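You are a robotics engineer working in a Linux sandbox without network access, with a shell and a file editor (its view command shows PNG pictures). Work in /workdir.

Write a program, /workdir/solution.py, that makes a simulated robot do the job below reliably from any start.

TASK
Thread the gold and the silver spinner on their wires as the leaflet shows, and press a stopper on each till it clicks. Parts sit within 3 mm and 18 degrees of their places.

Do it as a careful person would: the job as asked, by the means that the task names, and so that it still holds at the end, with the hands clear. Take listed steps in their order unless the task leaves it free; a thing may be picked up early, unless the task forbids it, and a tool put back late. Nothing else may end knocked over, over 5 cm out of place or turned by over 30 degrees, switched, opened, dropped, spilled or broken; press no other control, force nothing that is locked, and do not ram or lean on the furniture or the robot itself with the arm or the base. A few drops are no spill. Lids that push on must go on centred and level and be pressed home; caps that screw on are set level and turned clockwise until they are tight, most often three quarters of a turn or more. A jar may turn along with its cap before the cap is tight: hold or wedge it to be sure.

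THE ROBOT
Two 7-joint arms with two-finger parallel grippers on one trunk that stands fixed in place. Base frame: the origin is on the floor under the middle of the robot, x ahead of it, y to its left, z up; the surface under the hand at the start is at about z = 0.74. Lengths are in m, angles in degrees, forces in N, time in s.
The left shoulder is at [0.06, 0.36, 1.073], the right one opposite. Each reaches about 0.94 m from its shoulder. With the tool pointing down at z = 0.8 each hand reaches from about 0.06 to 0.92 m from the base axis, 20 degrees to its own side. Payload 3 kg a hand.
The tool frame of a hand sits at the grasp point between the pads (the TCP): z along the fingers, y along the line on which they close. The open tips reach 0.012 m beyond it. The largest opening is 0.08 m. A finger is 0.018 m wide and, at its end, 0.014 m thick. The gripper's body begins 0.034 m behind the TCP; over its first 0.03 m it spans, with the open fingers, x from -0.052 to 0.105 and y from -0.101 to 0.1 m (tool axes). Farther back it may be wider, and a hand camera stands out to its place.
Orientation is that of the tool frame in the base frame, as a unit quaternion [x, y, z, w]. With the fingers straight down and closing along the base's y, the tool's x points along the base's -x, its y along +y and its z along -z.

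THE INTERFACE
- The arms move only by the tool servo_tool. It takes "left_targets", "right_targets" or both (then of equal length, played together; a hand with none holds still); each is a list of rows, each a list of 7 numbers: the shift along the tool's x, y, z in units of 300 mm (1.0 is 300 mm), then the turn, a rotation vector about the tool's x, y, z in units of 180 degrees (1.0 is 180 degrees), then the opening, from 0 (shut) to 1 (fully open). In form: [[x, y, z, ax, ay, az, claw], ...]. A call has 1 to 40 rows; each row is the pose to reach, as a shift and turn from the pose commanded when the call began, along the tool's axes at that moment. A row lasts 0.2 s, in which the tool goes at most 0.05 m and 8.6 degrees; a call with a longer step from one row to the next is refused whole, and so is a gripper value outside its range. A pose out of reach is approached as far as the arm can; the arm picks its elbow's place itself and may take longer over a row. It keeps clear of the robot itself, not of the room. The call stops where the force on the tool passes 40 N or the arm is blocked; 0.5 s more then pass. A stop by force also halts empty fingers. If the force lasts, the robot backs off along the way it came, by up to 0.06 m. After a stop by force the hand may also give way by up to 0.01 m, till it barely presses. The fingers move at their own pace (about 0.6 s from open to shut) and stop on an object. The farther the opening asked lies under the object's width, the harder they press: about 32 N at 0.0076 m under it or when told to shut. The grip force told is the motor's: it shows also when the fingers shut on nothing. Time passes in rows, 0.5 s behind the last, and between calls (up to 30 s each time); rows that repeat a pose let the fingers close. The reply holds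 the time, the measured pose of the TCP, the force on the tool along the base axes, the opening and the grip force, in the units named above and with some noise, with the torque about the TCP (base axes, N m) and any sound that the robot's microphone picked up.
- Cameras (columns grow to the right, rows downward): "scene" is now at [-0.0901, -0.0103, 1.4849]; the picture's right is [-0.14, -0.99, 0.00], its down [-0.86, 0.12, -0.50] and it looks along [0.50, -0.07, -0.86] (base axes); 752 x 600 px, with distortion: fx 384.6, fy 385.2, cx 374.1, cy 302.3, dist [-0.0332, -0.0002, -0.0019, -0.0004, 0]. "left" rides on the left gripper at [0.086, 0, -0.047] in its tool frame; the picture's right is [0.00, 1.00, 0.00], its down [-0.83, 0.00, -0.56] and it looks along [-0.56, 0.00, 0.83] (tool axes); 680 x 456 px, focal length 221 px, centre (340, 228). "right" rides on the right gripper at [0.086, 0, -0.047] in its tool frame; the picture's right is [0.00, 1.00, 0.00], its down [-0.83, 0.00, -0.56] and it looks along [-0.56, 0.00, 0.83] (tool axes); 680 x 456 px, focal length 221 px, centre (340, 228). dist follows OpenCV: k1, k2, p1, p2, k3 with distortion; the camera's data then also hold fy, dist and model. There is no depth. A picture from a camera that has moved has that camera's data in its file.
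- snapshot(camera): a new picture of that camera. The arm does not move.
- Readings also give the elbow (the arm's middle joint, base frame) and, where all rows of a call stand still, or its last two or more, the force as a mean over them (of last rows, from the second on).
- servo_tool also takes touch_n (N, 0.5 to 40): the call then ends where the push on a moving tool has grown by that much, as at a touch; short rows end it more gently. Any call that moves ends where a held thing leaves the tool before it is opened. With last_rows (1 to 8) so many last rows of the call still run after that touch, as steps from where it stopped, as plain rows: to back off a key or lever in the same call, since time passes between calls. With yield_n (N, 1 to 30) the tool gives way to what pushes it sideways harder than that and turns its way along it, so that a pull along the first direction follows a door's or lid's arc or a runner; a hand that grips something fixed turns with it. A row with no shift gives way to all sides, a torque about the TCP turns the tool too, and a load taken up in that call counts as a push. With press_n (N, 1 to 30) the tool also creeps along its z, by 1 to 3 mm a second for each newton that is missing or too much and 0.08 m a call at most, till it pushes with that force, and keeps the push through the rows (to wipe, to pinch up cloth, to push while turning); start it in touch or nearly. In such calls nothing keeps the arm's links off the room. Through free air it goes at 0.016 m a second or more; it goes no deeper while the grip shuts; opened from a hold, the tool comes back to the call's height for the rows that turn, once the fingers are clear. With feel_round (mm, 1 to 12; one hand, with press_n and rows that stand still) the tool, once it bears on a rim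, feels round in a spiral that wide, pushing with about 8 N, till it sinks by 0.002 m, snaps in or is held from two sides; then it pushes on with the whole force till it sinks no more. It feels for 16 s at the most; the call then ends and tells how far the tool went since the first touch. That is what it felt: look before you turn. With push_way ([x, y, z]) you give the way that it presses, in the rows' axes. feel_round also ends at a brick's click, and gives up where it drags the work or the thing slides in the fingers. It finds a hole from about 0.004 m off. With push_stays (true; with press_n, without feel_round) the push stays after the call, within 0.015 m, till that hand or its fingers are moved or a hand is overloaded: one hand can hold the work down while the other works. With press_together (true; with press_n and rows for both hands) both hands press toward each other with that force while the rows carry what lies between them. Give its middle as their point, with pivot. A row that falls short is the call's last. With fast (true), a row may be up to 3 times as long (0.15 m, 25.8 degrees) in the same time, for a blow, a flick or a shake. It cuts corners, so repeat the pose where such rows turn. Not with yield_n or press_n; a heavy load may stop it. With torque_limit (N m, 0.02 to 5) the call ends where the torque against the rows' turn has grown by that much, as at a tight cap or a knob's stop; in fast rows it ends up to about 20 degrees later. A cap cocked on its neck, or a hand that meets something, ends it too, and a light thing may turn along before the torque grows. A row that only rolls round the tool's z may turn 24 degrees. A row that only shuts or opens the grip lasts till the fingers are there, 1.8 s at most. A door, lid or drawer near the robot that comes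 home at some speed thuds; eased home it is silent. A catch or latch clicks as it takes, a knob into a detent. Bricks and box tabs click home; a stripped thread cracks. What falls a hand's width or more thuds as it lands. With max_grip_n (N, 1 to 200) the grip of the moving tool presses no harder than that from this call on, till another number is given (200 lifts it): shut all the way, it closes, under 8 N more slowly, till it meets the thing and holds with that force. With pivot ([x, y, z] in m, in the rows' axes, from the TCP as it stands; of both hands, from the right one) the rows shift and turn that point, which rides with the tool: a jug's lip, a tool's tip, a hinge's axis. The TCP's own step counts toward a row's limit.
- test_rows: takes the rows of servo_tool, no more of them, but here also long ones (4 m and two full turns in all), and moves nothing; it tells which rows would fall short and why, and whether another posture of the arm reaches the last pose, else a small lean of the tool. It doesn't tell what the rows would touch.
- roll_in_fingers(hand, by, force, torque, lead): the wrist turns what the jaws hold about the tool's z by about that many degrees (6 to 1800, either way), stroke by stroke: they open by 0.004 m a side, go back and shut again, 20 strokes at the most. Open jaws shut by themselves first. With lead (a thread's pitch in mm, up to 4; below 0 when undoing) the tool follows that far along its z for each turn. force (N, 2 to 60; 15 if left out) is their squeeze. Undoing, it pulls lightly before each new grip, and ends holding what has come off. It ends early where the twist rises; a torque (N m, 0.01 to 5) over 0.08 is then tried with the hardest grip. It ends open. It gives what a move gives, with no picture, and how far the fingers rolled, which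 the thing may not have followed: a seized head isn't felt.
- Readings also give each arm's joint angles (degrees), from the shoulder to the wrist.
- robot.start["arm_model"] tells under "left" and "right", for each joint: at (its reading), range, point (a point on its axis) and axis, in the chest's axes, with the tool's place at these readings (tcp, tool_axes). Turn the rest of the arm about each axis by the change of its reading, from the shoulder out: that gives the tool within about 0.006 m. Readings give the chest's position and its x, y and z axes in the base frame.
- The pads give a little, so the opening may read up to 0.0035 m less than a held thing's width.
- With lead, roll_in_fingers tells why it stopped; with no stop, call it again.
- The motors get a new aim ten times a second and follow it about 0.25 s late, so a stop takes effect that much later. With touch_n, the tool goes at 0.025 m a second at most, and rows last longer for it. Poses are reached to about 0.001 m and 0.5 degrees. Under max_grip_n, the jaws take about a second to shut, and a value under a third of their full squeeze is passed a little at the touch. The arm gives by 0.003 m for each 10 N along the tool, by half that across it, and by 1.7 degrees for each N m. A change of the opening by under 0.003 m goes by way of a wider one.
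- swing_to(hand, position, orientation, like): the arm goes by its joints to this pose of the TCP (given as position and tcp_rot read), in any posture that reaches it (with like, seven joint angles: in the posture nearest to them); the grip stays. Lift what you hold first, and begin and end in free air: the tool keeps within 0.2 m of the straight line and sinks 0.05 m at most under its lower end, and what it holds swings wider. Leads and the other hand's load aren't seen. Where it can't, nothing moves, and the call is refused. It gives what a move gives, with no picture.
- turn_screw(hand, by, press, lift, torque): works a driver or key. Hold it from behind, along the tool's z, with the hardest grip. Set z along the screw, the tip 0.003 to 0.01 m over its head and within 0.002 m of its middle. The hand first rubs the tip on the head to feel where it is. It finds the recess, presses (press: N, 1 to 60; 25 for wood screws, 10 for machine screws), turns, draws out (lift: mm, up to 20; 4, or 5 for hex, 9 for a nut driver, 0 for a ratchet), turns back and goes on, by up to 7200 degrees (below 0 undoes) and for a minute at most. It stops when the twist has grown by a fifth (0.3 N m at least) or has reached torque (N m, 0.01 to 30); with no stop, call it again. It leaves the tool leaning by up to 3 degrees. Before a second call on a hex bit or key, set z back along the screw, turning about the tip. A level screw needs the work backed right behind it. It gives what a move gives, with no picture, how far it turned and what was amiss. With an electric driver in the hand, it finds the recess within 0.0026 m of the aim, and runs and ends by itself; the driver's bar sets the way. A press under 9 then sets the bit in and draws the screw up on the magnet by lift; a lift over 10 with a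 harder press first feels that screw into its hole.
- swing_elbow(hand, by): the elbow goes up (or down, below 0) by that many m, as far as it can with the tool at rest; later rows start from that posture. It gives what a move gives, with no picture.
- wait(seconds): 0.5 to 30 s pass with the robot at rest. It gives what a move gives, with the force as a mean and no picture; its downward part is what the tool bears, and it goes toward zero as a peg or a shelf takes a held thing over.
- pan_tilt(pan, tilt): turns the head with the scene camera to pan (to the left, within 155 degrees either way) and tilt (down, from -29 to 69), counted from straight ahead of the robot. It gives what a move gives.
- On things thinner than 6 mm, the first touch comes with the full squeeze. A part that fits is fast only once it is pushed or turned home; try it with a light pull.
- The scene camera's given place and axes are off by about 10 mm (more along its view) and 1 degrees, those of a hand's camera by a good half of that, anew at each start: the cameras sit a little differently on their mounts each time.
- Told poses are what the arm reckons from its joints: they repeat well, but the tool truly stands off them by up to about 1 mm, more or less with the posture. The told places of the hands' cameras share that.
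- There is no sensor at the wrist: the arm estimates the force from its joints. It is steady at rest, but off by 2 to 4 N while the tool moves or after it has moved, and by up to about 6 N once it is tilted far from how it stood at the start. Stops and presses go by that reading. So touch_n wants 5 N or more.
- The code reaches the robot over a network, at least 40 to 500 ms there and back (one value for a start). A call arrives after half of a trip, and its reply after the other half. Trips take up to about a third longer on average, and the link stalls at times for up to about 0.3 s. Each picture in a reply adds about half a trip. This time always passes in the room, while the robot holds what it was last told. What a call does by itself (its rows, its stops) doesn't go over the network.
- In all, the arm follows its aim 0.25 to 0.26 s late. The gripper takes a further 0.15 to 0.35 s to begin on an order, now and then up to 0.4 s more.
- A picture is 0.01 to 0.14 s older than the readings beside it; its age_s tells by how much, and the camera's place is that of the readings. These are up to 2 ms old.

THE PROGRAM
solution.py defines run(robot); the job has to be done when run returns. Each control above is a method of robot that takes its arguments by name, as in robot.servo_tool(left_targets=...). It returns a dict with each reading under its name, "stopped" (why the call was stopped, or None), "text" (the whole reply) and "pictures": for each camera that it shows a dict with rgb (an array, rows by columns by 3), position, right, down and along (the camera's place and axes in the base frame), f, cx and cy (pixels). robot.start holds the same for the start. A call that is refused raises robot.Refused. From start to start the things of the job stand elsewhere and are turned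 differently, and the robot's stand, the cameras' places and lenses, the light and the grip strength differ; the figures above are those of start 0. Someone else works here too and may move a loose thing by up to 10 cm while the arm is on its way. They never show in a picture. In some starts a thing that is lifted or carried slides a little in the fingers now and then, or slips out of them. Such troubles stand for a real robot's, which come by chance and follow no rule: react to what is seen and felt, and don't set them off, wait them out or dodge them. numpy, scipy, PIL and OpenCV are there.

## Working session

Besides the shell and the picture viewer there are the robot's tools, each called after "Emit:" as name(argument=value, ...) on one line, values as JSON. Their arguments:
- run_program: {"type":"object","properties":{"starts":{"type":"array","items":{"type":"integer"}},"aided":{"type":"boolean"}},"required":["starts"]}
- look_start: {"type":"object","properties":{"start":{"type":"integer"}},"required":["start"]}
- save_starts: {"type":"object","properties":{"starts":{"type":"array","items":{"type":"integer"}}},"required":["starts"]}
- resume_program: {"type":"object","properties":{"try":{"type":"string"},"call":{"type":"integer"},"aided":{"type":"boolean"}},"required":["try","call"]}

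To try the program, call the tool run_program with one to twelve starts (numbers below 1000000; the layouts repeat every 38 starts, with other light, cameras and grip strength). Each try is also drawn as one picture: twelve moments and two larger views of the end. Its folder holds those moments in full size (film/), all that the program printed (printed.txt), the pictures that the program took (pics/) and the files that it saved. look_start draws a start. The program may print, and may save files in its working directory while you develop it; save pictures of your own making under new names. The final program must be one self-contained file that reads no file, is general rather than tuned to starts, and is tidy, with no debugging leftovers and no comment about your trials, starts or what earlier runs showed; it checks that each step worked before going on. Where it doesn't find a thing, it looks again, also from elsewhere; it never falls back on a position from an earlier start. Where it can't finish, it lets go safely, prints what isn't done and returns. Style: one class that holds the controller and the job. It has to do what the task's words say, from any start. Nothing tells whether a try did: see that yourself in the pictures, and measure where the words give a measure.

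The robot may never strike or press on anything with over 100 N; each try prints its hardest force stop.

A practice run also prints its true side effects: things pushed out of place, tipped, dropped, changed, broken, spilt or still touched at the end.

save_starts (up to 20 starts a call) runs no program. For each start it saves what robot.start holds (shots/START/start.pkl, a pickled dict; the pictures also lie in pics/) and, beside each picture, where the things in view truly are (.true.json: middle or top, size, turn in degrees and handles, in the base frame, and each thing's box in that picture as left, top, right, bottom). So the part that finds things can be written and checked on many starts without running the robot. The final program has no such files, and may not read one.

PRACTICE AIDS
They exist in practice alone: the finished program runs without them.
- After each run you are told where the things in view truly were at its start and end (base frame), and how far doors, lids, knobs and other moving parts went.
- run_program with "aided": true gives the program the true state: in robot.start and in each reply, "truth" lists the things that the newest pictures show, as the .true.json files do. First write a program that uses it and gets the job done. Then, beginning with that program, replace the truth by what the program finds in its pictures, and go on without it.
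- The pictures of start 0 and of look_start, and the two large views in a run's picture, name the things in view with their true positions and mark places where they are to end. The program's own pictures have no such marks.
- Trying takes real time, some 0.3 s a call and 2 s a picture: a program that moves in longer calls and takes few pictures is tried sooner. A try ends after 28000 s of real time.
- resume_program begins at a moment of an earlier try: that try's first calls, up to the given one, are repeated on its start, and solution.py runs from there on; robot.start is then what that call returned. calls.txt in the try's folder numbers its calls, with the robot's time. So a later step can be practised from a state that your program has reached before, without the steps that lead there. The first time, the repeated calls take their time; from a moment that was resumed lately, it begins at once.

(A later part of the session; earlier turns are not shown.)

```bash
cd /workdir && cat src/40_arm.py src/50_scene.py src/52_relief.py src/55_find.py
```

```text
# ---------------------------------------------------------------- the arms

SIDE = {"left": 1, "right": -1}
FINGERS_DOWN = np.diag([-1.0, 1.0, -1.0])
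# Tool poses of the left hand: x, y, z, yaw, pitch.
PARK, HOME = (0.36, 0.36, 1.17, 0, 0), (0.5, 0.2, 1.1, 0, 10)
SURVEY = [HOME, (0.5, 0.32, 0.96, 0, 0), (0.68, 0.33, 0.93, -80, 25), (0.7, 0.3, 0.93, -10, 10),
          (0.68, 0.15, 0.94, -60, -10), (0.7, 0.08, 0.93, 0, 15), (0.55, 0.12, 0.94, 50, 0), (0.5, 0.12, 0.96, 0, 10)]


def attitude(yaw, pitch=0.0):
    """A tool turn, from degrees. At yaw 0 the camera is on the robot's side; pitch turns its gaze downward."""
    return rotation(np.multiply.outer(yaw, Z * DEG)) @ FINGERS_DOWN @ rotation(np.multiply.outer(pitch, Y * DEG))


def own_side(hand, x, y, z, yaw, pitch):
    """A tool pose given for the left hand, mirrored for the right one."""
    return pose([x, SIDE[hand] * y, z], attitude(SIDE[hand] * yaw, pitch))


def shoulder(hand):
    return np.array([0.06, 0.36 * SIDE[hand], 1.073])


def lean_and_yaw(hand, tool):
    """The tool's lean from straight down (a rotation vector), and its yaw within the wrist's range."""
    along = tool[:3, 2]
    lean = unit(np.cross(-Z, along)) * angle_between(-Z, along)
    across = rotation(-lean) @ tool[:3, 1]
    out = place_of(tool) - shoulder(hand)
    middle = np.arctan2(out[1], out[0]) - SIDE[hand] * 45 * DEG
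    return lean, middle + (np.arctan2(-across[0], across[1]) - middle + np.pi) % (2 * np.pi) - np.pi


def way(hand, start, goal, step=0.045):
    """Evenly spaced tool poses after start up to goal, turning the way that the wrist can go."""
    (lean0, yaw0), (lean1, yaw1) = lean_and_yaw(hand, start), lean_and_yaw(hand, goal)
    count = max(1, np.linalg.norm(place_of(goal) - place_of(start)) / step,
                (np.linalg.norm(lean1 - lean0) + abs(yaw1 - yaw0)) / (8.3 * DEG))
    share = np.linspace(0, 1, 1 + int(np.ceil(count)))[1:, None]
    return pose(place_of(start) + share * (place_of(goal) - place_of(start)),
                rotation(lean0 + share * (lean1 - lean0)) @ rotation((yaw0 + share * (yaw1 - yaw0)) * Z) @ FINGERS_DOWN)


def rows_for(start, poses, opening):
    steps = inverse(start) @ poses
    return np.column_stack([place_of(steps) / 0.3, rotation_vector(turn_of(steps)) / np.pi,
                            np.full(len(steps), opening / 0.08)]).tolist()


# ---------------------------------------------------------------- finding the fixtures

FLAT = [10 * MM, 10 * MM, 0, 0, 0, 3 * DEG]


def standing(xs, ys, yaws):
    """Poses on the table for all combinations of these places and yaws (in degrees)."""
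    rows = grid(xs, ys, [TABLE], yaws)
    return pose(rows[:, :3], spun(rows[:, 3]))


def find_fixture(form, guesses, views):
    """Searches the two highest views for a large thing, then fits it to all."""
    highest = sorted(views, key=lambda view: -view.camera[2, 3])[:2]
    rough, _ = fit(form, guesses, highest, FLAT, reach=5)
    return fit(form, shifted(rough, grid(spaced(-12, 12, 3), spaced(-12, 12, 3), [0]) * MM), views, FLAT, keep=10)


def find_fixtures(views):
    """The table, the leaflet and the left and the right board, or None if one of them doesn't show."""
    found = [find_fixture(TABLE_SHAPE, standing(spaced(0.45, 1.0, 0.01), spaced(-0.3, 0.3, 0.01), [-3, 0, 3]), views)]
    x, y, _ = place_of(found[0][0])
    found.append(find_fixture(LEAFLET_SHAPE, standing(x + spaced(0.05, 0.3, 0.012), y + spaced(-0.2, 0.2, 0.012),
                                                      spaced(-108, -72, 3)), views))
    for side in (1, -1):
        found.append(find_fixture(BOARD_SHAPE, standing(x + spaced(-0.18, 0.15, 0.012), y + side * spaced(0.1, 0.42, 0.012),
                                                        spaced(-120, -60, 6)), views))
    (table, leaflet, *boards), scores = zip(*found)
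    return Record(table=table, leaflet=leaflet, boards=boards) if min(scores) > 0.3 else None


def table_white(views):
    """The gains that make the table grey in these views."""
    points = grid(spaced(0.4, 0.8, 0.02), spaced(-0.52, 0.44, 0.02), [TABLE])
    colours = np.vstack([colours_at(view, points) for view in views]) + 1
    return np.nanmedian(colours.mean(1, keepdims=True) / colours, axis=0)


def colours_at(view, points):
    """The colours that points have in a view; NaN where they are hidden."""
    pixels = project(view, points)[0]
    layers = [ndimage.map_coordinates(view.rgb[..., k], [pixels[..., 1], pixels[..., 0]], np.float32, order=1)
              for k in range(3)]
    return np.where(pixel_index(view, pixels)[2][..., None], np.stack(layers, -1), np.nan)


def tint(colours):
    """Log lightness, redness and yellowness."""
    return np.log(colours + np.float32(4)) @ np.float32([[0.35, 1, 0.5], [0.5, -1, 0.5], [0.15, 0, -1]])


def label_guesses(view):
    """Poses of the jig that would put its gold label on a yellow patch of the view."""
    _, red, yellow = np.moveaxis(tint(cv2.blur(view.rgb, (3, 3))), -1, 0)
    mask = cv2.morphologyEx(np.uint8((yellow > 0.7) & (red < 0.5) & ~view.hidden), cv2.MORPH_CLOSE, np.ones((5, 5)))
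    _, _, stats, centres = cv2.connectedComponentsWithStats(mask)
    rays = np.insert((centres[1:] - view.centre) / view.f, 2, 1, axis=1) @ turn_of(view.camera).T
    depths = (TABLE + 25 * MM - view.camera[2, 3]) / rays[:, 2]
    areas = stats[1:, cv2.CC_STAT_AREA] * (depths / view.f / MM) ** 2
    labels = (place_of(view.camera) + depths[:, None] * rays)[(depths > 0) & (areas > 200) & (areas < 3000)]
    turns = spun(np.arange(0, 360, 4))
    offsets = pose(grid(spaced(43, 67, 4), [25.4], [-25]) * MM)
    return (pose(labels[:, None, None], turns[:, None]) @ offsets).reshape(-1, 4, 4)


def find_jig(view, form):
    """The jig's pose and score from one view."""
    guesses = label_guesses(view)
    return fit(form, guesses, [view], FLAT, reach=4) if len(guesses) else (None, 0.0)


# ---------------------------------------------------------------- the bench as a relief
# A relief holds, for each square millimetre of the floor plan, how many millimetres things rise over the table.

RELIEF_ORIGIN, RELIEF_SIZE, WALL = np.array([0.0, -0.9]), (1300, 1800), 255
PIN, COLLAR = turned([(1.3, 0), (0, 0)]), turned([(4, 15), (0, 15)])


def cells(points):
    index = np.clip(np.rint((points[..., :2] - RELIEF_ORIGIN) / MM).astype(np.int32), 0, np.subtract(RELIEF_SIZE, 1))
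    return index[..., 0], index[..., 1]


def heaped(relief, clouds):
    """The relief with clouds of points heaped on it."""
    relief = relief.copy()
    for points in clouds:
        np.maximum.at(relief, cells(points), np.uint8(np.clip(np.rint((points[..., 2] - TABLE) / MM), 0, WALL)))
    return relief


def clearances(relief, points):
    level = relief[cells(points)]
    return points[..., 2] - TABLE - np.where(level == WALL, 1.0, level * MM)


def headroom(relief, points):
    """How far the lowest of some points is over the relief."""
    return clearances(relief, points).min(-1)


def peg_tops(bench):
    return np.vstack([apply(board, PEGS * [mirror, 1, 1] * MM) for board, mirror in zip(bench.boards, (-1, 1))])


def ground_of(bench):
    """The relief of all that a part can lie on; beside and behind the table it is walled."""
    relief = np.full(RELIEF_SIZE, WALL, np.uint8)
    corners = apply(bench.table, [(-1.2, -0.6, 0), (0.4, -0.6, 0), (0.4, 0.6, 0), (-1.2, 0.6, 0)])
    cv2.fillConvexPoly(relief, np.transpose(cells(corners)[::-1]).astype(np.int32), 0)
    sheet = block((-212, 0, 0), (212, 0, 320), 0.7) @ np.array([X, Y, LEAFLET_UP])
    return heaped(relief, [apply(bench.leaflet, sheet), apply(bench.jig, block((-100, -37.5, 25), (100, 37.5, 25), 0.7)),
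                           apply(np.array(bench.boards), block((-100, -90, 9), (100, 90, 9), 0.7)),
                           COLLAR + peg_tops(bench)[:, None] * [1, 1, 0] + TABLE * Z])


def obstacles(bench, clouds, wires=(0, 1)):
    """Reliefs of the bench with its pegs, wires and further clouds, widened by each of the hand's margins."""
    tops = peg_tops(bench)[:, None]
    posts = tops[tops[:, 0, 2] > TABLE + 50 * MM] + turned([(3.5, -14), (0, -14)])
    chucks = [apply(on_wire(bench.jig, wire, CHUCK_TOP), turned([(9.5, 0), (0, 0)])) for wire in (0, 1)]
    tips = [apply(on_wire(bench.jig, wire, WIRE_TIP), PIN) for wire in wires]
    relief = heaped(bench.ground, [PIN + tops, posts, *chucks, *tips, *clouds])
    return {margin: cv2.dilate(relief, cv2.getStructuringElement(cv2.MORPH_ELLIPSE, (2 * margin + 1,) * 2))
            for margin in (1, 3, 6, 14)}


# ---------------------------------------------------------------- finding the parts
# A sighting holds a part's sort and pose, and a rating of how well the views bear it out.

def cloud_of(sighting):
    return apply(sighting.pose, np.vstack([sighting.sort.core, sighting.sort.leaf]))


def middle_of(sighting):
    return apply(sighting.pose, sighting.sort.middle)


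def find_spots(views, bench):
    """Places where most views agree that something small lies, the most striking first."""
    xs, ys = spaced(-0.39, 0.39, 2 * MM), spaced(-0.59, 0.59, 2 * MM)
    points = apply(bench.table, grid(xs, ys, [0])).reshape(len(xs), len(ys), 3)
    points[..., 2] = TABLE + (bench.ground[cells(points)] + 7.0) * MM
    layers = []
    for view in views:
        colours = colours_at(view, points)
        colours[np.linalg.norm(points - place_of(view.camera), axis=-1) > 0.55] = np.nan
        nearest = ndimage.distance_transform_edt(np.isnan(colours[..., 0]), return_distances=False, return_indices=True)
        usual = cv2.medianBlur(np.uint8(np.nan_to_num(colours[tuple(nearest)])), 25)
        layers.append(np.linalg.norm(tint(colours) - tint(usual), axis=-1))
    count = np.isfinite(layers).sum(0)
    agreed = np.take_along_axis(np.sort(layers, axis=0), count[None] * 2 // 5, axis=0)[0]
    contrast = cv2.GaussianBlur(np.nan_to_num(agreed) * (count > 1), (0, 0), 1.7)
    strokes = [cv2.line(np.zeros((33, 33), np.uint8), 16 - end, 16 + end, 1)
               for end in np.rint(16 * spun(np.arange(0, 180, 7.5))[:, :2, 0]).astype(int)]
    contrast -= np.max([cv2.morphologyEx(contrast, cv2.MORPH_OPEN, stroke) for stroke in strokes], axis=0)
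    open_ground = (apply(inverse(bench.leaflet), points)[..., 1] < -4 * MM) | (bench.ground[cells(points)] == 0)
    peaks = (contrast == cv2.dilate(contrast, np.ones((7, 7)))) & (contrast > 0.05) & open_ground
    return points[peaks][np.argsort(-contrast[peaks])[:60]]


def nearest_windows(views, centre, radius, count):
    """Windows on a place from the closest views that show it."""
    showing = [view for view in views if pixel_index(view, project(view, centre)[0])[2]]
    showing.sort(key=lambda view: np.linalg.norm(place_of(view.camera) - centre))
    return windows(showing[:count], centre, radius)


def circle(radius, count):
    return radius * spun(np.arange(count) * 360 / count) @ X


def tints_at(points, centre, radius, views):
    """The tints of points, with their lightness counted from that of a circle round them."""
    return np.nanmedian([tint(colours_at(view, points)) - np.nanmedian(tint(colours_at(view, centre + circle(radius, 16)))[:, 0]) * X
                         for view in views], axis=0)


def off_colour(sort, tints):
    """The squared distance of tints from a sort's, in units of their usual spread."""
    spread = [0.15, 0.1, 0.14] + 0.15 * np.abs(sort.colour)
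    return np.nan_to_num(np.sum(((tints - sort.colour) / spread) ** 2, axis=-1), nan=50)


def bore_evidence(sort, frames, views):
    """How dark the bore shows where a batch of poses puts it; below zero if it ought to show and doesn't."""
    total = np.zeros(len(frames))
    for view, end in itertools.product(views, sort.mouths):
        hole, lip = (tint(colours_at(view, apply(frames, circle(radius * MM, 8) + end * (sort.half - depth * MM) * Z)))[..., 0]
                     for radius, depth in ((0.8, 0.7), (3.3, 0.2)))
        facing = end * np.sum(frames[:, :3, 2] * unit(place_of(view.camera) - place_of(frames)), axis=1)
        total += np.clip(2.5 * facing - 0.6, 0, 1) * np.nan_to_num(np.tanh(np.percentile(lip, 35, axis=1) - hole.mean(1)) - 0.15)
    return total / len(views)


def bore_turned(sort, frame, views, within=90):
    """A bead's pose, leant by up to so many degrees to where its bore shows best, and the evidence for that."""
    leans = grid(*[spaced(-within, within, within / 15)] * 2, [0])
    frames = frame @ pose(turn=rotation(leans[length(leans) <= within] * DEG))
    evidence = bore_evidence(sort, frames, views)
    return frames[evidence.argmax()], evidence.max()


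def rest_poses(sort, tilt, places, ground, step=15):
    """Poses in which a part lies at a tilt with its middle over these places."""
    turns = spun(np.arange(0, 360, step if tilt % 180 else 360)) @ rotation(tilt * DEG * Y)
    frames = (pose(places[:, None], turns) @ pose(-sort.middle)).reshape(-1, 4, 4)
    lifts = TABLE + ground[cells(apply(frames, sort.middle))] * MM - apply(frames, sort.outside)[..., 2].min(1)
    return shifted(frames, np.outer(lifts, Z))


def on_peg(frame, bench):
    return length((peg_tops(bench) - place_of(frame))[:, :2]).min() < 5 * MM


def rated(sort, frame, outline_score, views):
    colour = np.nanmedian(tints_at(apply(frame, sort.inside), apply(frame, sort.middle), sort.extent + 8 * MM, views), axis=0)
    return Record(sort=sort, pose=frame, rating=outline_score - 0.02 * off_colour(sort, colour), colour=colour)


def sight(sort, spot, views, bench, spread):
    """The best sighting of a resting part within spread of a spot."""
    pixel = min(project(view, spot)[1] / view.f for view in views)
    step = sort.extent / 6 + MM
    places = spot + grid(*[spaced(-spread, spread, step)] * 2, [0])
    options = []
    for tilt in sort.tilts:
        slack = [4 * MM, 4 * MM, *((3 * MM, 0.3, 0.3) if len(sort.leaf) else (0.6 * MM, 0, 0)), 0.2]
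        frame, outline_score = fit(sort.shape, rest_poses(sort, tilt, places, bench.ground), views, slack,
                                   reach=max(0.6 * step / pixel, 1.5), keep=40)
        outside = apply(frame, sort.outside)
        afloat = max(headroom(bench.ground, outside), TABLE - outside[:, 2].min()) / MM
        outline_score -= 0.02 * max(afloat - 3, 0)
        options.append((outline_score + bore_evidence(sort, frame[None], views)[0] / 2 + 0.04 * (tilt == sort.tilts[0]),
                        frame, outline_score))
    _, frame, outline_score = max(options, key=lambda option: option[0])
    if sort.family == "bead" and not on_peg(frame, bench):
        rolled, _ = bore_turned(sort, frame, views)
        frame = rolled if angle_between(rolled[:3, 2], Z) > 18 * DEG else frame
    return rated(sort, frame, outline_score, views)


def sight_on_wire(step, wire, jig, views):
    """The best sighting of a step's part on its wire, from a little under its seat to well over it."""
    sort = STEPS[step][wire]
    heights, spins = grid(seat_height(step) + spaced(-3, 15, 1.5) * MM, np.arange(0, 360, 5 if len(sort.leaf) else 360)).T
    near = windows(views, place_of(on_wire(jig, wire, heights.mean())), 2 * sort.extent + 20 * MM)
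    frame, outline_score = fit(sort.shape, on_wire(jig, wire, heights, spins), near,
                               [0.3 * MM, 0.3 * MM, 2 * MM, 0.04, 0.04, 0.1], reach=2)
    return rated(sort, frame, outline_score, near)


def sight_in_hand(held, views):
    """Brings a sighting in the tool frame up to date: the part may have slid or turned between the pads."""
    sort = held.sort
    near = windows([altered(view, camera=inverse(view.tool) @ view.camera) for view in views], middle_of(held),
                   sort.extent + 15 * MM)
    pitches = [0] if sort.family == "bead" else spaced(-20, 20, 10)
    x, z, pitch = grid(spaced(-6, 6, 1.5), spaced(-6, 6, 1.5), pitches).T
    guesses = pose(place_of(held.pose) + (np.outer(x, X) + np.outer(z, Z)) * MM,
                   rotation(np.outer(pitch, Y) * DEG) @ turn_of(held.pose))
    slack = [MM, 0.3 * MM, MM, 0.01, 0.08 * (len(pitches) > 1), 0.01]
    return rated(sort, *fit(sort.detail, guesses, near, slack), near)


def overlap(one, other):
    """Whether two sightings claim the same room."""
    first, second = (apply(sighting.pose, sighting.sort.inside) for sighting in (one, other))
    return np.linalg.norm(first[:, None, :2] - second[:, :2], axis=-1).min() < 2 * MM or (
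        np.linalg.norm((place_of(one.pose) - place_of(other.pose))[:2]) < 7 * MM)


def find_parts(sorts, views, bench, refuted):
    """Sightings for as many of the sorts as show; refuted sightings count against their like."""
    def merit(sighting):
        return sighting.rating - 0.1 * sum(old.sort is sighting.sort and overlap(old, sighting) for old in refuted)

    def choose(least):
        wanted, found = list(sorts), []
        for sighting in sorted(candidates, key=lambda sighting: -merit(sighting) - 8 * sighting.sort.extent):
            places = [k for k, sort in enumerate(wanted) if sort is sighting.sort]
            if places and merit(sighting) > least and not any(overlap(sighting, other) for other in found):
                del wanted[places[0]]
                found.append(sighting)
        return found, {sort.name: sort for sort in wanted}.values()

    sheet = apply(bench.leaflet, grid([-212, 212], [0], [30, 322]) @ np.array([X, Y, LEAFLET_UP]) * MM)
    views = [altered(view, hidden=view.hidden | covered(view, sheet)) for view in views]
    candidates = []
    find_parts.candidates = candidates
    for spot in find_spots(views, bench):
        sure, open_sorts = choose(0.5)
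        if all(length((cloud_of(sighting) - spot)[:, :2]).min() > 3 * MM for sighting in sure):
            near = nearest_windows(views, spot, 45 * MM, 4)
            tints = tints_at(spot + grid(*[spaced(-6, 6, 3)] * 2, [0, 6]) * MM, spot, 25 * MM, near)
            candidates += [sight(sort, spot, near, bench, 4 * MM + 0.65 * sort.extent)
                           for sort in open_sorts if off_colour(sort, tints).min() < 6]
    return choose(0.22)[0]
```

```bash
cd /workdir && cat src/60_plan.py
```

```text
# ---------------------------------------------------------------- planning grips
# A grip is the tool's pose in a part's frame. Costs have no unit: about 1 is a slight drawback.

UNFIT = 25.0
GAPS = {7 * MM: 0.0, 3 * MM: 1.5}
UPPER_HAND = np.vstack([block((-22, -102, -125), (22, 102, -34), 10), block((-52, -18, -85), (-28, 18, -45), 10),
                        block((70, -13, -87), (110, 13, -43), 10), block((25, -13, -95), (70, 13, -65), 10),
                        block((-25, -100, -170), (25, 0, -130), 13),
                        (circle(47, 24)[:, None] + np.outer(spaced(-300, -100, 13), Z)).reshape(-1, 3) * MM])
FOREARM = block((-55, -100, -160), (55, 100, 30), 21)


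def fingers(inner, outer):
    """Points on the room that the fingers take up between two openings."""
    points = block((-9, 0, -34), (9, 20, 12), 2.6)
    thickness = (outer - inner) / 2 + np.interp(points[:, 2], [-34 * MM, 12 * MM], [28 * MM, 14 * MM])
    points[:, 1] = inner / 2 + thickness * points[:, 1] / (20 * MM)
    return np.vstack([points, points * [1, -1, 1]])


def wrist_of(hand, tools):
    """Frames in the wrist, with y along its hinge and z along the forearm, for the posture with the elbow up."""
    along = tools[..., :3, 2]
    flange = place_of(tools) - 0.207 * along - shoulder(hand)
    wrist = 0.9 * flange
    for _ in range(3):
        reach, level = np.clip(length(wrist), 0.15, 0.719)[..., None], unit(np.cross(wrist, Z))
        dip = 12 * DEG + np.arccos((reach ** 2 + 0.393 ** 2 - 0.327 ** 2) / (2 * 0.393 * reach))
        forearm = np.cos(dip) * unit(wrist) + np.sin(dip) * np.cross(unit(wrist), level)
        straight = np.interp(dot(along, forearm), [0.6, 0.85], [0, 0.5])[..., None]
        offset = unit(np.cross(np.cross(along, forearm) + straight * level, along))
        wrist = flange - 0.088 * offset
    hinge = np.cross(along, offset)
    return pose(shoulder(hand) + wrist, np.stack([np.cross(hinge, forearm), hinge, forearm], -1))


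def excess(value, easy, hard):
    """A cost that is 0 up to an easy value and 4 at a hard one."""
    return 4 * np.maximum((value - easy) / (hard - easy), 0) ** 2


def strain(hand, tools):
    """The cost of the postures that tool poses take."""
    wrists = wrist_of(hand, tools)
    out, hinge = place_of(wrists) - shoulder(hand), wrists[..., :3, 1]
    roll = np.arctan2(dot(hinge, tools[..., :3, 0]), dot(hinge, tools[..., :3, 1])) / DEG
    twist = np.abs((roll - 45 * SIDE[hand]) % 360 - 180)
    return (excess(length(out), 0.5, 1.1) + excess(length(out), 0.695, 0.717) + excess(length(out), 0.35, 0.27)
            + excess(twist, 45, 400) + excess(twist, 125, 152)
            + excess(angle_between(hinge, np.cross(out, Z)), 70 * DEG, 125 * DEG)
            + excess(angle_between(wrists[..., :3, 2], tools[..., :3, 2]), 35 * DEG, -25 * DEG)
            + excess(-SIDE[hand] * np.arctan2(out[..., 1], out[..., 0]), 40 * DEG, 65 * DEG))


def crowding(hand, tools, jaws, reliefs):
    """The cost of how near the hand comes to things; jaws are the points on its fingers."""
    tips, upper = apply(tools, jaws), apply(tools, UPPER_HAND)
    return (excess(headroom(reliefs[1], tips), 1.6 * MM, 0.4 * MM)
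            + np.minimum(excess(headroom(reliefs[3], tips), 0.5 * MM, -MM), 3)
            + excess(headroom(reliefs[6], upper), 5 * MM, 2 * MM)
            + np.minimum(excess(headroom(reliefs[14], upper), 10 * MM, 0), 2)
            + excess(headroom(reliefs[14], apply(wrist_of(hand, tools), FOREARM)), 20 * MM, -10 * MM))


def best_stance(hand, tools, costs, width, reliefs, limit=UNFIT):
    """The cheapest of some tool poses with the jaws about a part of that width, or None if all pass the limit."""
    best = None
    for gap, gap_cost in GAPS.items():
        some = np.flatnonzero(costs + gap_cost < limit)
        if len(some):
            totals = costs[some] + gap_cost + crowding(hand, tools[some], fingers(width - MM, width + 2 * gap), reliefs)
            if totals.min() < limit:
                limit, index = totals.min(), some[totals.argmin()]
                best = Record(cost=limit, index=index, tool=tools[index], opening=width + 2 * gap)
    return best


def bumps(hand, tools, opening, relief):
    """How many points of the hand, its load and the forearm come too near to the relief at these tool poses."""
    body = np.vstack([UPPER_HAND, block((-30, -15 - opening / 2 / MM, 0), (30, 15 + opening / 2 / MM, 40), 15)])
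    return sum(np.count_nonzero(clearances(relief, points) < 15 * MM)
               for points in (apply(tools, body), apply(wrist_of(hand, tools), FOREARM)))


def plan_route(hand, start, goal, opening, relief):
    """Waypoints from one tool pose to another: straight up, across as high as need be, and straight down."""
    routes = []
    for detour, level in itertools.product(([], [own_side(hand, *HOME)]), spaced(min(start[2, 3], goal[2, 3]), 1.1, 0.025)):
        first, last = (shifted(end, max(level - end[2, 3], 0) * Z) for end in (start, goal))
        stops = [first, *(pose(place_of(via), turn_of(end)) for via in detour for end in (first, last)), last]
        across = np.vstack([way(hand, one, other, 0.015) for one, other in itertools.pairwise(stops)])
        routes.append((bumps(hand, across, opening, relief), stops + [goal]))
        if routes[-1][0] == 0:
            break
    return min(routes, key=lambda route: route[0])[1]


def hold(poses, width, waist=0.0, leaf=np.empty((0, 3))):
    """A way to hold a part: the poses that it can be taken to have, and its width between the pads."""
    spins = [0] if len(poses) > 1 else np.add.outer([0, 180], spaced(-40, 40, 10)).ravel()
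    return Record(poses=poses, spins=spins, width=width, waist=waist, leaf=leaf)


def spun_round(frame):
    """A frame turned about its z in even steps, beginning with its y level."""
    return frame @ pose(turn=spun(np.arctan2(frame[2, 1], frame[2, 0]) / DEG + np.arange(0, 360, 15)))


def true_hold(sighting):
    """The hold across the bore, which threading needs."""
    sort = sighting.sort
    frames = sighting.pose[None] if sort.family == "blade" else spun_round(sighting.pose)
    if sort.family == "bead":
        frames = np.vstack([frames, frames @ pose(turn=FINGERS_DOWN)])
    return hold(frames, 2 * sort.radius, sort.waist, sort.leaf)


def rough_holds(sighting):
    """Holds that are only good for laying a part elsewhere; their poses are upright, whatever the part's is."""
    sort, frame = sighting.sort, true_hold(sighting).poses[0]
    level = spun(np.arctan2(-frame[0, 1], frame[1, 1]) / DEG)
    middle = pose(apply(frame, sort.waist * Z), level)
    if sort.family in ("bead", "stopper"):
        return [hold(spun_round(middle), 2 * sort.extent)]
    holds = [hold(middle[None], 2 * sort.radius + 2 * MM, leaf=apply(inverse(middle) @ frame, sort.leaf))]
    return holds + [hold(pose([apply(frame, LEAF_WAIST)], level), LEAF_WIDTH)] * (sort.family == "blade")


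def pinches(leaf, grip):
    x, y, z = apply(inverse(grip), leaf).T
    return np.any((np.abs(x) < 9.5 * MM) & (z < 12.5 * MM) & (np.abs(y) > 3.5 * MM))


def lean_of(tools):
    return angle_between(tools[..., :3, 2], -Z) / DEG


def plan_carry(holds, reliefs, goal, aversion):
    """The best hand and grip to bring a part from among the reliefs to one of a goal's poses, or None.

    A goal has poses, their costs and its own reliefs; aversion(hand, tools) gives further costs.
    """
    offsets = grid(spaced(-6, 6, 1.5), [0], spaced(3, 9, 1))
    offset_costs = (offsets[:, 0] / 4) ** 2 + ((offsets[:, 2] - 4) / 3.5) ** 2
    best, limit = None, UNFIT
    for held, hand in itertools.product(holds, sorted(SIDE, key=lambda hand: -SIDE[hand] * holds[0].poses[0, 1, 3])):
        spin, pitch = grid(held.spins, spaced(-100, 100, 10)).T
        grips = pose(held.waist * Z, attitude(spin, pitch))
        grip_costs = np.add.outer(6 * np.sin(spin * DEG) ** 2, offset_costs)
        picks, places = held.poses @ grips[:, None], goal.poses @ grips[:, None]
        pick_costs = (strain(hand, picks) + aversion(hand, picks) + excess(lean_of(picks), 42, 55)
                      + excess(np.abs(picks[..., 2, 1]), 0, 0.4))
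        place_costs = strain(hand, places) + aversion(hand, places) + excess(lean_of(places), 0, 110) + goal.costs
        bounds = grip_costs + (pick_costs.min(1) + place_costs.min(1))[:, None]
        for g, k in zip(*np.unravel_index(np.argsort(bounds, axis=None), bounds.shape)):
            if bounds[g, k] >= limit:
                break
            grip, spare = grips[g] @ pose(-offsets[k] * MM), limit - grip_costs[g, k]
            if pinches(held.leaf, grip):
                continue
            pick = best_stance(hand, held.poses @ grip, pick_costs[g], held.width, reliefs, spare - place_costs[g].min())
            place = pick and best_stance(hand, goal.poses @ grip, place_costs[g], held.width, goal.reliefs,
                                         spare - pick.cost)
            if place:
                limit = grip_costs[g, k] + pick.cost + place.cost
                best = Record(hand=hand, grip=grip, width=held.width, pick=pick, place=place, cost=limit)
    return best


def wire_goal(jig, wire, step, reliefs):
    """Where a part may be let go on its wire. A blade had best point outward at once."""
    sort, seat = STEPS[step][wire], seat_height(step)
    lowest = max(seat + 1.5 * MM, WIRE_TIP - 26 * MM)
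    heights = [seat] if sort.family == "stopper" else np.arange(lowest, WIRE_TIP - sort.half, 4 * MM)[:4]
    height, spin = grid(heights, np.arange(-165, 181, 15)).T
    costs = (height - height[0]) / (12 * MM) + (sort.family == "blade") * (spin != 0) * (5 + np.abs(spin) / 60)
    return Record(poses=on_wire(jig, wire, height, spin), costs=costs, reliefs=reliefs, heights=height, spins=spin)


def table_goal(bench, reliefs, near, height, tilt):
    """Poses at that height and tilt over a free patch of the table, in easy reach and not far from a place."""
    room = cv2.distanceTransform(np.uint8(reliefs[1] == 0), cv2.DIST_L2, 5) * MM
    spots = grid(spaced(max(0.42, bench.table[0, 3] - 0.3), 0.68, 0.01), spaced(-0.35, 0.25, 0.01), [TABLE + height])
    spot = spots[np.argmax(np.minimum(room[cells(spots)], 0.08) - 0.05 * length(spots - near))]
    return Record(poses=pose(spot, spun(np.arange(0, 360, 15)) @ rotation(tilt * DEG * Y)), costs=0, reliefs=reliefs)
```

```bash
cd /workdir && cat src/90_job.py
```

```text
# ---------------------------------------------------------------- the job

class SpinnerJob:
    """Drives the robot through the job. A step that doesn't work raises RuntimeError and is tried anew."""

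    def __init__(self, robot):
        self.robot, self.reading = robot, robot.start
        self.mounts, self.gains = {}, dict.fromkeys(SIDE, 1.0)
        for self.hand in ("right", "left"):
            self.mounts[self.hand] = inverse(self.tool()) @ told_camera(robot.start["pictures"][self.hand])
        self.opening = 0.08
        self.bench = None
        self.surveys = 0
        self.loose = []  # sightings of the parts that lie on the bench
        self.held = None  # the sighting, in the tool frame, of the part in the fingers
        self.stacks = ([], [])  # sightings, in the jig's frame, of the parts on each wire
        self.refuted = []  # sightings that a closer look didn't bear out
        self.unreached = []  # hands and the tool poses that they didn't get to

    # ------------------------------------------------------------ the controller

    def read(self, name):
        return np.array(self.reading[f"{self.hand}_{name}"])

    def tool(self):
        return pose(self.read("position"), Rotation.from_quat(self.read("tcp_rot")).as_matrix())

    def heard(self, sound):
        return sound in self.reading.get("heard", "")

    def play(self, poses, **options):
        rows = rows_for(self.tool(), np.array(poses), self.opening)
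        self.reading = self.robot.servo_tool(**{f"{self.hand}_targets": rows}, **options)
        return not self.reading["stopped"]

    def move(self, goal, step=0.045, **options):
        """Goes straight to a tool pose and comes to rest; tells whether nothing stopped the hand."""
        for _ in range(3):
            poses = way(self.hand, self.tool(), goal, step)
            if len(poses) <= 20:
                return self.play([*poses, goal, goal], **options)
            if not self.play(poses[:20], **options):
                break
        return False

    def reach(self, goal, step=0.045, **options):
        """Goes straight to a tool pose and makes sure that the hand got there."""
        if not (self.move(goal, step, **options) and self.is_at(goal, 5 * MM, 3)):
            self.unreached.append((self.hand, goal))
            raise RuntimeError(f"the {self.hand} hand didn't arrive ({self.reading['stopped'] or 'it fell short'})")

    def is_at(self, goal, distance, degrees):
        error = inverse(goal) @ self.tool()
        return length(place_of(error)) < distance and length(rotation_vector(turn_of(error))) < degrees * DEG

    def lift(self, height, step=0.01):
        return self.move(shifted(self.tool(), height * Z), step)

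    def travel(self, goal):
        """Goes to a tool pose over whatever is in the way."""
        for stop in plan_route(self.hand, self.tool(), goal, self.opening, self.reliefs()[14])[:-1]:
            if not (self.is_at(stop, 3 * MM, 1) or np.allclose(stop, goal) or self.move(stop)):
                raise RuntimeError(f"the {self.hand} hand was stopped on its way ({self.reading['stopped']})")
            self.check_hold()
        self.reach(goal)
        self.check_hold()

    def set_jaws(self, opening):
        self.opening = opening
        self.play([self.tool()] * 3)

    def check_hold(self):
        if self.held and self.read("gripper_width") < 3 * MM:
            name, self.held = self.held.sort.name, None
            raise RuntimeError(f"the {name} is not in the fingers")

    def let_go(self, opening):
        self.held = None
        self.set_jaws(opening)
        self.lift(30 * MM)

    def park(self):
        (self.travel if self.bench else self.move)(own_side(self.hand, *PARK))

    def use(self, hand):
        if hand != self.hand:
            self.park()
            self.hand = hand

    def look(self):
        picture = self.robot.snapshot(camera=self.hand)["pictures"][self.hand]
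        return self.view_of(picture, self.tool())

    def view_of(self, picture, tool):
        rgb = np.uint8(np.minimum(picture["rgb"] * self.gains[self.hand], 255))
        return make_view({**picture, "rgb": rgb}, tool, self.mounts[self.hand], self.read("gripper_width"))

    def aversion(self, hand, tools):
        """The cost of changing hands, of turning the tool, and of poses like those that weren't reached."""
        def turn_from(tool):
            return np.arccos(np.clip((np.sum(turn_of(tools) * turn_of(tool), axis=(-1, -2)) - 1) / 2, -1, 1)) / DEG

        costs = np.minimum(turn_from(self.tool()) / 100, 0.4) if hand == self.hand else 0.4
        for its_hand, tool in self.unreached:
            near = (its_hand == hand) & (length((place_of(tools) - place_of(tool))[..., :2]) < 0.03)
            costs = costs + near * excess(turn_from(tool), 20, 10)
        return costs

    def can_reach(self, hand, *goals):
        """Asks the robot whether a hand gets to these tool poses in turn, each from above."""
        start = self.tool() if hand == self.hand else own_side(hand, *PARK)
        poses = [start]
        for goal in goals:
            above = shifted(goal, max(0.95 - goal[2, 3], 0) * Z)
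            poses += [*way(hand, poses[-1], above)[::-4][::-1], goal, above]
            if "fall short" in self.robot.test_rows(**{f"{hand}_targets": rows_for(start, np.array(poses[1:]), 0.04)})["text"]:
                self.unreached.append((hand, goal))
                return False
        return True

    # ------------------------------------------------------------ knowing the bench

    def reliefs(self, without=None, wires=(0, 1)):
        clouds = [cloud_of(part) for part in self.loose if part is not without]
        clouds += [apply(self.bench.jig, cloud_of(part)) for stack in self.stacks for part in stack if part is not without]
        return obstacles(self.bench, clouds, wires)

    def survey(self):
        """Looks the bench over with both hands, each time from somewhat other places, and finds what lies on it."""
        sway = np.sin(self.surveys * np.array([2.1, 4.0, 0, 1.3, 2.6])) * [0.02, 0.05, 0, 25, 8]
        self.surveys += 1
        views = []
        for hand in sorted(SIDE, key=lambda hand: (hand == self.hand) == (self.bench is None)):
            self.use(hand)
            self.opening = 0.08
            shots = []
            for station in SURVEY:
                (self.pass_by if self.bench else self.move)(own_side(hand, *(station + sway)))
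                shots.append((self.robot.snapshot(camera=hand)["pictures"][hand], self.tool()))
            if not self.bench:
                self.mounts[hand] = true_mount([self.view_of(*shot) for shot in shots], self.opening)
                self.gains[hand] *= table_white([self.view_of(*shot) for shot in shots])
            views += [self.view_of(*shot) for shot in shots]
        if not self.bench:
            self.find_bench(views)
        self.check_jig(views[-1])
        wanted = [sorts[wire] for wire in (0, 1) for sorts in STEPS[len(self.stacks[wire]):]]
        self.loose = find_parts(wanted, views, self.bench, self.refuted)

    def pass_by(self, station):
        """Goes as near to a place to look from as there is room for."""
        reliefs = self.reliefs()
        stations = way(self.hand, own_side(self.hand, *HOME), station, 0.02)
        stance = best_stance(self.hand, stations, np.linspace(1, 0, len(stations)), 0.066, reliefs)
        for stop in plan_route(self.hand, self.tool(), stance.tool, self.opening, reliefs[14]):
            if not self.is_at(stop, 3 * MM, 1):
                self.move(stop)

    def find_bench(self, views):
        bench = find_fixtures([view for k, view in enumerate(views) if k % len(SURVEY) in (0, 3, 5)])
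        for view in reversed(views):
            jig, quality = find_jig(altered(view, marks={}), self.jig_form())
            if bench and quality > 0.5:
                self.bench = bench
                return self.place_jig(jig)
        raise RuntimeError("the jig, the boards and the leaflet don't all show")

    def jig_form(self):
        return jig_shape([seat_height(len(stack) - 1) + 8 * MM if stack else 55 * MM for stack in self.stacks])

    def place_jig(self, jig):
        self.bench.jig = jig
        self.bench.ground = ground_of(self.bench)

    def check_jig(self, view):
        """Tells whether a view shows the jig elsewhere than it was, and takes note if so."""
        jig, quality = find_jig(view, self.jig_form())
        moved = quality > max(0.5, fit(self.jig_form(), self.bench.jig, [view], FLAT)[1] + 0.1)
        if moved:
            self.place_jig(jig)
        return moved

    def fit_jig(self, views):
        """Fits the jig's pose to close views; tells whether they show it where it was."""
        jig, quality = fit(self.jig_form(), self.bench.jig, views, [3 * MM, 3 * MM, 0, 0, 0, 2 * DEG], reach=4)
        if quality > 0.4:
            self.bench.jig = jig
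        return quality > 0.4

    def seek_jig(self):
        """Looks for the jig from above until it shows."""
        x, y, _ = place_of(self.bench.jig)
        for yaw, back in ((0, 0.03), (-50, 0.08), (40, 0.08), (0, 0.15)):
            self.pass_by(own_side(self.hand, max(x - back, 0.4), SIDE[self.hand] * y, 0.99, yaw, 15))
            view = self.look()
            if self.check_jig(view) or self.fit_jig([view]):
                return
        raise RuntimeError("the jig doesn't show")

    def locate(self, sort):
        """A sighting of a loose part of that sort; the bench is looked over anew if none is known."""
        for last in (False, False, True):
            parts = [part for part in self.loose if part.sort is sort]
            if parts:
                return max(parts, key=lambda part: part.rating)
            if not last:
                self.survey()
        raise LookupError(f"the {sort.name} isn't to be seen")

    def forget(self, part):
        self.loose = [other for other in self.loose if other is not part]

    # ------------------------------------------------------------ picking up

    def plan(self, part, holds, goal):
        """A way to carry a part to a goal that the robot says it can go, or None."""
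        for _ in range(8):
            plan = plan_carry(holds, self.reliefs(without=part), goal, self.aversion)
            if not plan or self.can_reach(plan.hand, plan.pick.tool, plan.place.tool):
                return plan
        return None

    def goal_on(self, wire):
        return wire_goal(self.bench.jig, wire, len(self.stacks[wire]), self.reliefs(wires=[1 - wire]))

    def choose_plan(self, part, wire):
        """The plan for a part: straight to its wire or, if it lies awkwardly, first to a free patch of the table."""
        direct = self.plan(part, [true_hold(part)], self.goal_on(wire))
        if direct and direct.pick.cost < 6:
            return altered(direct, direct=True)
        upturned = part.sort.family == "stopper" and part.pose[2, 2] < -0.7
        rough = self.plan(part, rough_holds(part), table_goal(self.bench, self.reliefs(), place_of(part.pose), 0.02,
                                                              90 * upturned))
        if rough and not (direct and direct.pick.cost < rough.pick.cost + 4):
            return altered(rough, direct=False)
        if direct:
            return altered(direct, direct=True)
        self.forget(part)
        raise RuntimeError(f"there is no way to grip the {part.sort.name}")

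    def examine(self, part, plan, views):
        """Comes down toward a part, adding to the views of it, and brings its sighting up to date."""
        if plan.hand != self.hand:
            views.clear()
        self.use(plan.hand)
        self.opening = 0.05
        self.travel(shifted(plan.pick.tool, 100 * MM * Z))
        for height in (100, 55, 20):
            if height < 100:
                self.reach(shifted(plan.pick.tool, height * MM * Z), 0.015)
            view = self.look()
            if height == 100 and self.check_jig(view):
                raise RuntimeError("the jig has been moved")
            views += windows([view], middle_of(part), part.sort.extent + 20 * MM)
            seen = sight(part.sort, middle_of(part), views, self.bench, 5 * MM)
            if seen.rating < 0.15:
                self.refuted.append(part)
                self.forget(part)
                raise RuntimeError(f"the {part.sort.name} isn't where it was seen")
        part.pose = seen.pose

    def pick_up(self, part, wire):
        """Grips a part and lifts it clear; returns the plan that the grip belongs to."""
        plan, views = self.choose_plan(part, wire), []
        for _ in range(3):
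            self.examine(part, plan, views)
            plan = self.choose_plan(part, wire)
            above = shifted(plan.pick.tool, 20 * MM * Z)
            if plan.hand == self.hand and self.is_at(above, 12 * MM, 17):
                break
        else:
            self.use(plan.hand)
            self.travel(above)
        self.opening = plan.pick.opening
        self.reach(above)
        self.reach(shifted(plan.pick.tool, 3 * MM * Z), 5 * MM, touch_n=8)
        self.move(plan.pick.tool, 1.5 * MM)
        self.set_jaws(0)
        self.forget(part)
        self.held = altered(part, pose=inverse(self.tool()) @ (plan.pick.tool @ inverse(plan.grip) if plan.direct else part.pose))
        self.check_hold()
        if plan.direct and abs(self.read("gripper_width") + 1.3 * MM - plan.width) > 2 * MM:
            self.let_go(plan.pick.opening)
            self.loose.append(part)
            raise RuntimeError(f"the fingers didn't close squarely on the {part.sort.name}")
        self.held.pose[1, 3] *= not plan.direct
        self.lift(25 * MM, 5 * MM)
        self.check_hold()
        return plan

    def set_down(self, tool):
        """Lays the held part on the table under a tool pose."""
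        lowest = apply(tool, np.vstack([cloud_of(self.held), fingers(0, 0.03)]))[:, 2].min()
        landing = shifted(tool, (TABLE + MM - lowest) * Z)
        self.travel(shifted(landing, 20 * MM * Z))
        self.move(landing, 4 * MM, touch_n=6)
        self.loose.append(altered(self.held, pose=self.tool() @ self.held.pose))
        self.let_go(self.read("gripper_width") + 14 * MM)

    # ------------------------------------------------------------ threading

    def aim(self, wire):
        """Brings the held part just over a wire's tip, measuring both; returns where to let it go."""
        sort = self.held.sort
        for _ in range(4):
            goal = self.goal_on(wire)
            tools = goal.poses @ inverse(self.held.pose)
            place = best_stance(self.hand, tools, strain(self.hand, tools) + self.aversion(self.hand, tools) + goal.costs,
                                2 * sort.radius, goal.reliefs)
            if not place:
                break
            if not self.can_reach(self.hand, place.tool):
                continue
            place.height, place.spin = goal.heights[place.index], goal.spins[place.index]
            self.travel(self.over_wire(wire, place, WIRE_TIP + sort.half + 45 * MM))
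            views = [self.look()]
            if not self.fit_jig(views):
                if not self.check_jig(views[0]):
                    self.seek_jig()
                continue
            self.held = sight_in_hand(self.held, views)
            self.reach(self.over_wire(wire, place, WIRE_TIP + sort.half + 9 * MM), 0.012)
            views.append(self.look())
            self.held = sight_in_hand(self.held, views[1:])
            if self.fit_jig(views):
                return place
        raise RuntimeError(f"the {sort.name} can't be brought over its wire")

    def over_wire(self, wire, place, height):
        """The tool pose that puts the held part on a wire's axis at that height."""
        return on_wire(self.bench.jig, wire, height, place.spin) @ inverse(self.held.pose)

    def creep(self, tools, most):
        """Steps through tool poses until something pushes back with that force or snaps; tells if nothing did."""
        self.move(tools[0], 3 * MM)
        rest = self.read("wrist_force")
        for tool in tools[1:]:
            self.move(tool, 2 * MM)
            push = self.read("wrist_force") - rest
            if max(push[2], length(push[:2]) / 1.5) > most or self.heard("snap"):
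                return False
        return True

    def start_on_wire(self, wire):
        """Feels the held part's bore onto a wire; returns the tool pose and the opening to let it go with."""
        place, sort = self.aim(wire), self.held.sort
        for along, across in ((0, 0), (1.8, 0), (-1.8, 0), (0, 1.8), (0, -1.8), (3.6, 0), (-3.6, 0)):
            sideways = self.tool()[:3, 1]
            offset = (along * np.cross(sideways, Z) + across * sideways) * MM
            heights = WIRE_TIP + sort.half + np.array([3, 0.5, -1.5, -3.5, -6, -8.5]) * MM
            if self.creep(shifted(self.over_wire(wire, place, heights[:5 if sort.family == "stopper" else 6]), offset), 4):
                return shifted(self.over_wire(wire, place, place.height), offset), place.opening
            self.move(shifted(self.over_wire(wire, place, heights[0] + 4 * MM), offset), 4 * MM)
            self.check_hold()
            self.held = sight_in_hand(self.held, [self.look()])
        raise RuntimeError(f"the {sort.name} doesn't go onto its wire")

    def thread(self, wire):
        """Slides the held part down a wire, or presses it on until it clicks if it is a stopper."""
        release, opening = self.start_on_wire(wire)
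        if self.held.sort.family == "stopper":
            self.creep(shifted(release, np.outer(np.arange(2.5, -8, -1), MM * Z)), 15)
            if not self.heard("snap"):
                self.lift(20 * MM)
                raise RuntimeError("the stopper didn't click")
        else:
            self.move(release, 4 * MM, touch_n=7)
        self.let_go(opening)

    def inspect(self, wire, step):
        """A sighting, in the jig's frame, of a step's part on its wire; None if it shows from none of three sides."""
        yaws, tried = np.arange(0, 360, 15), []
        for _ in range(3):
            tools = on_wire(self.bench.jig, wire, WIRE_TIP + 30 * MM) @ pose(turn=attitude(yaws))
            costs = strain(self.hand, tools) + self.aversion(self.hand, tools) + excess(np.cos(yaws * DEG), 0.3, 1.5)
            costs += sum(excess(np.cos((yaws - yaw) * DEG), 0.5, 1) for yaw in tried)
            stance = best_stance(self.hand, tools, costs, 0.036, self.reliefs(), np.inf)
            tried.append(yaws[stance.index])
            self.opening = 0.05
            self.travel(stance.tool)
            views = [self.look()]
            if not (self.fit_jig(views) or self.check_jig(views[0])):
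                self.seek_jig()
                continue
            part = sight_on_wire(step, wire, self.bench.jig, views)
            if part.rating > 0.3:
                return altered(part, pose=inverse(self.bench.jig) @ part.pose)
        return None

    def turn_blade(self, wire):
        """Swings a wire's blade round, with the open fingers as a fork, until it points outward."""
        for _ in range(7):
            blade = self.inspect(wire, BLADE_STEP)
            if not blade:
                break
            self.stacks[wire][BLADE_STEP] = blade
            leaf = apply(inverse(on_wire(np.eye(4), wire, 0)) @ blade.pose, LEAF_WAIST)
            spin = np.arctan2(leaf[1], leaf[0]) / DEG
            if abs(spin) < 6:
                return
            arc = on_wire(self.bench.jig, wire, blade.pose[2, 3], spaced(spin, spin - np.clip(spin, -90, 90) - 3 * np.sign(spin), 5))
            reliefs = self.reliefs(without=blade)
            forks = [(hand, arc @ pose(FORK, attitude(yaw))) for hand in SIDE for yaw in (0, 180)]
            costs = [np.max(strain(hand, tools) + self.aversion(hand, tools) + crowding(hand, tools, fingers(0.025, 0.036), reliefs))
                     for hand, tools in forks]
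            hand, tools = forks[np.argmin(costs)]
            if min(costs) > UNFIT:
                break
            self.use(hand)
            self.opening = 0.036
            self.travel(shifted(tools[0], 45 * MM * Z))
            self.reach(tools[0], 5 * MM, touch_n=7)
            self.set_jaws(0.025)
            self.play(tools, touch_n=8)
            self.let_go(0.036)
        raise RuntimeError(f"the {WIRES[wire]} blade doesn't point outward")

    def add_part(self, wire):
        """One try at putting the next part on a wire."""
        step = len(self.stacks[wire])
        sort = STEPS[step][wire]
        plan = self.pick_up(self.locate(sort), wire)
        if not plan.direct:
            return self.set_down(plan.place.tool)
        self.thread(wire)
        part = self.inspect(wire, step)
        if not part:
            raise RuntimeError(f"the {sort.name} isn't on its wire")
        self.stacks[wire].append(part)
        if step == BLADE_STEP:
            self.turn_blade(wire)

    def recover(self):
        """Gets the hand free and empty after a mishap."""
        self.lift(np.clip(0.95 - self.tool()[2, 3], 0, 0.05))
        if self.held:
            goal = table_goal(self.bench, self.reliefs(), place_of(self.tool()), 0.05, 0)
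            tools = goal.poses @ pose(turn=FINGERS_DOWN)
            stance = best_stance(self.hand, tools, strain(self.hand, tools), 0.025, goal.reliefs, np.inf)
            self.set_down(stance.tool)

    def run(self):
        abandoned = {}
        for step, wire in itertools.product(range(len(STEPS)), (0, 1)):
            for _ in range(8):
                if wire in abandoned or len(self.stacks[wire]) > step:
                    break
                try:
                    self.add_part(wire)
                except LookupError as trouble:
                    abandoned[wire] = trouble
                except (RuntimeError, self.robot.Refused) as trouble:
                    print(f"Trying again: {trouble}.")
                    self.recover()
            if len(self.stacks[wire]) <= step:
                abandoned.setdefault(wire, "too many tries")
        self.park()
        for wire, trouble in abandoned.items():
            print(f"Not done: the {WIRES[wire]} spinner, from step {len(self.stacks[wire]) + 1} on ({trouble}).")


def run(robot):
    SpinnerJob(robot).run()
```

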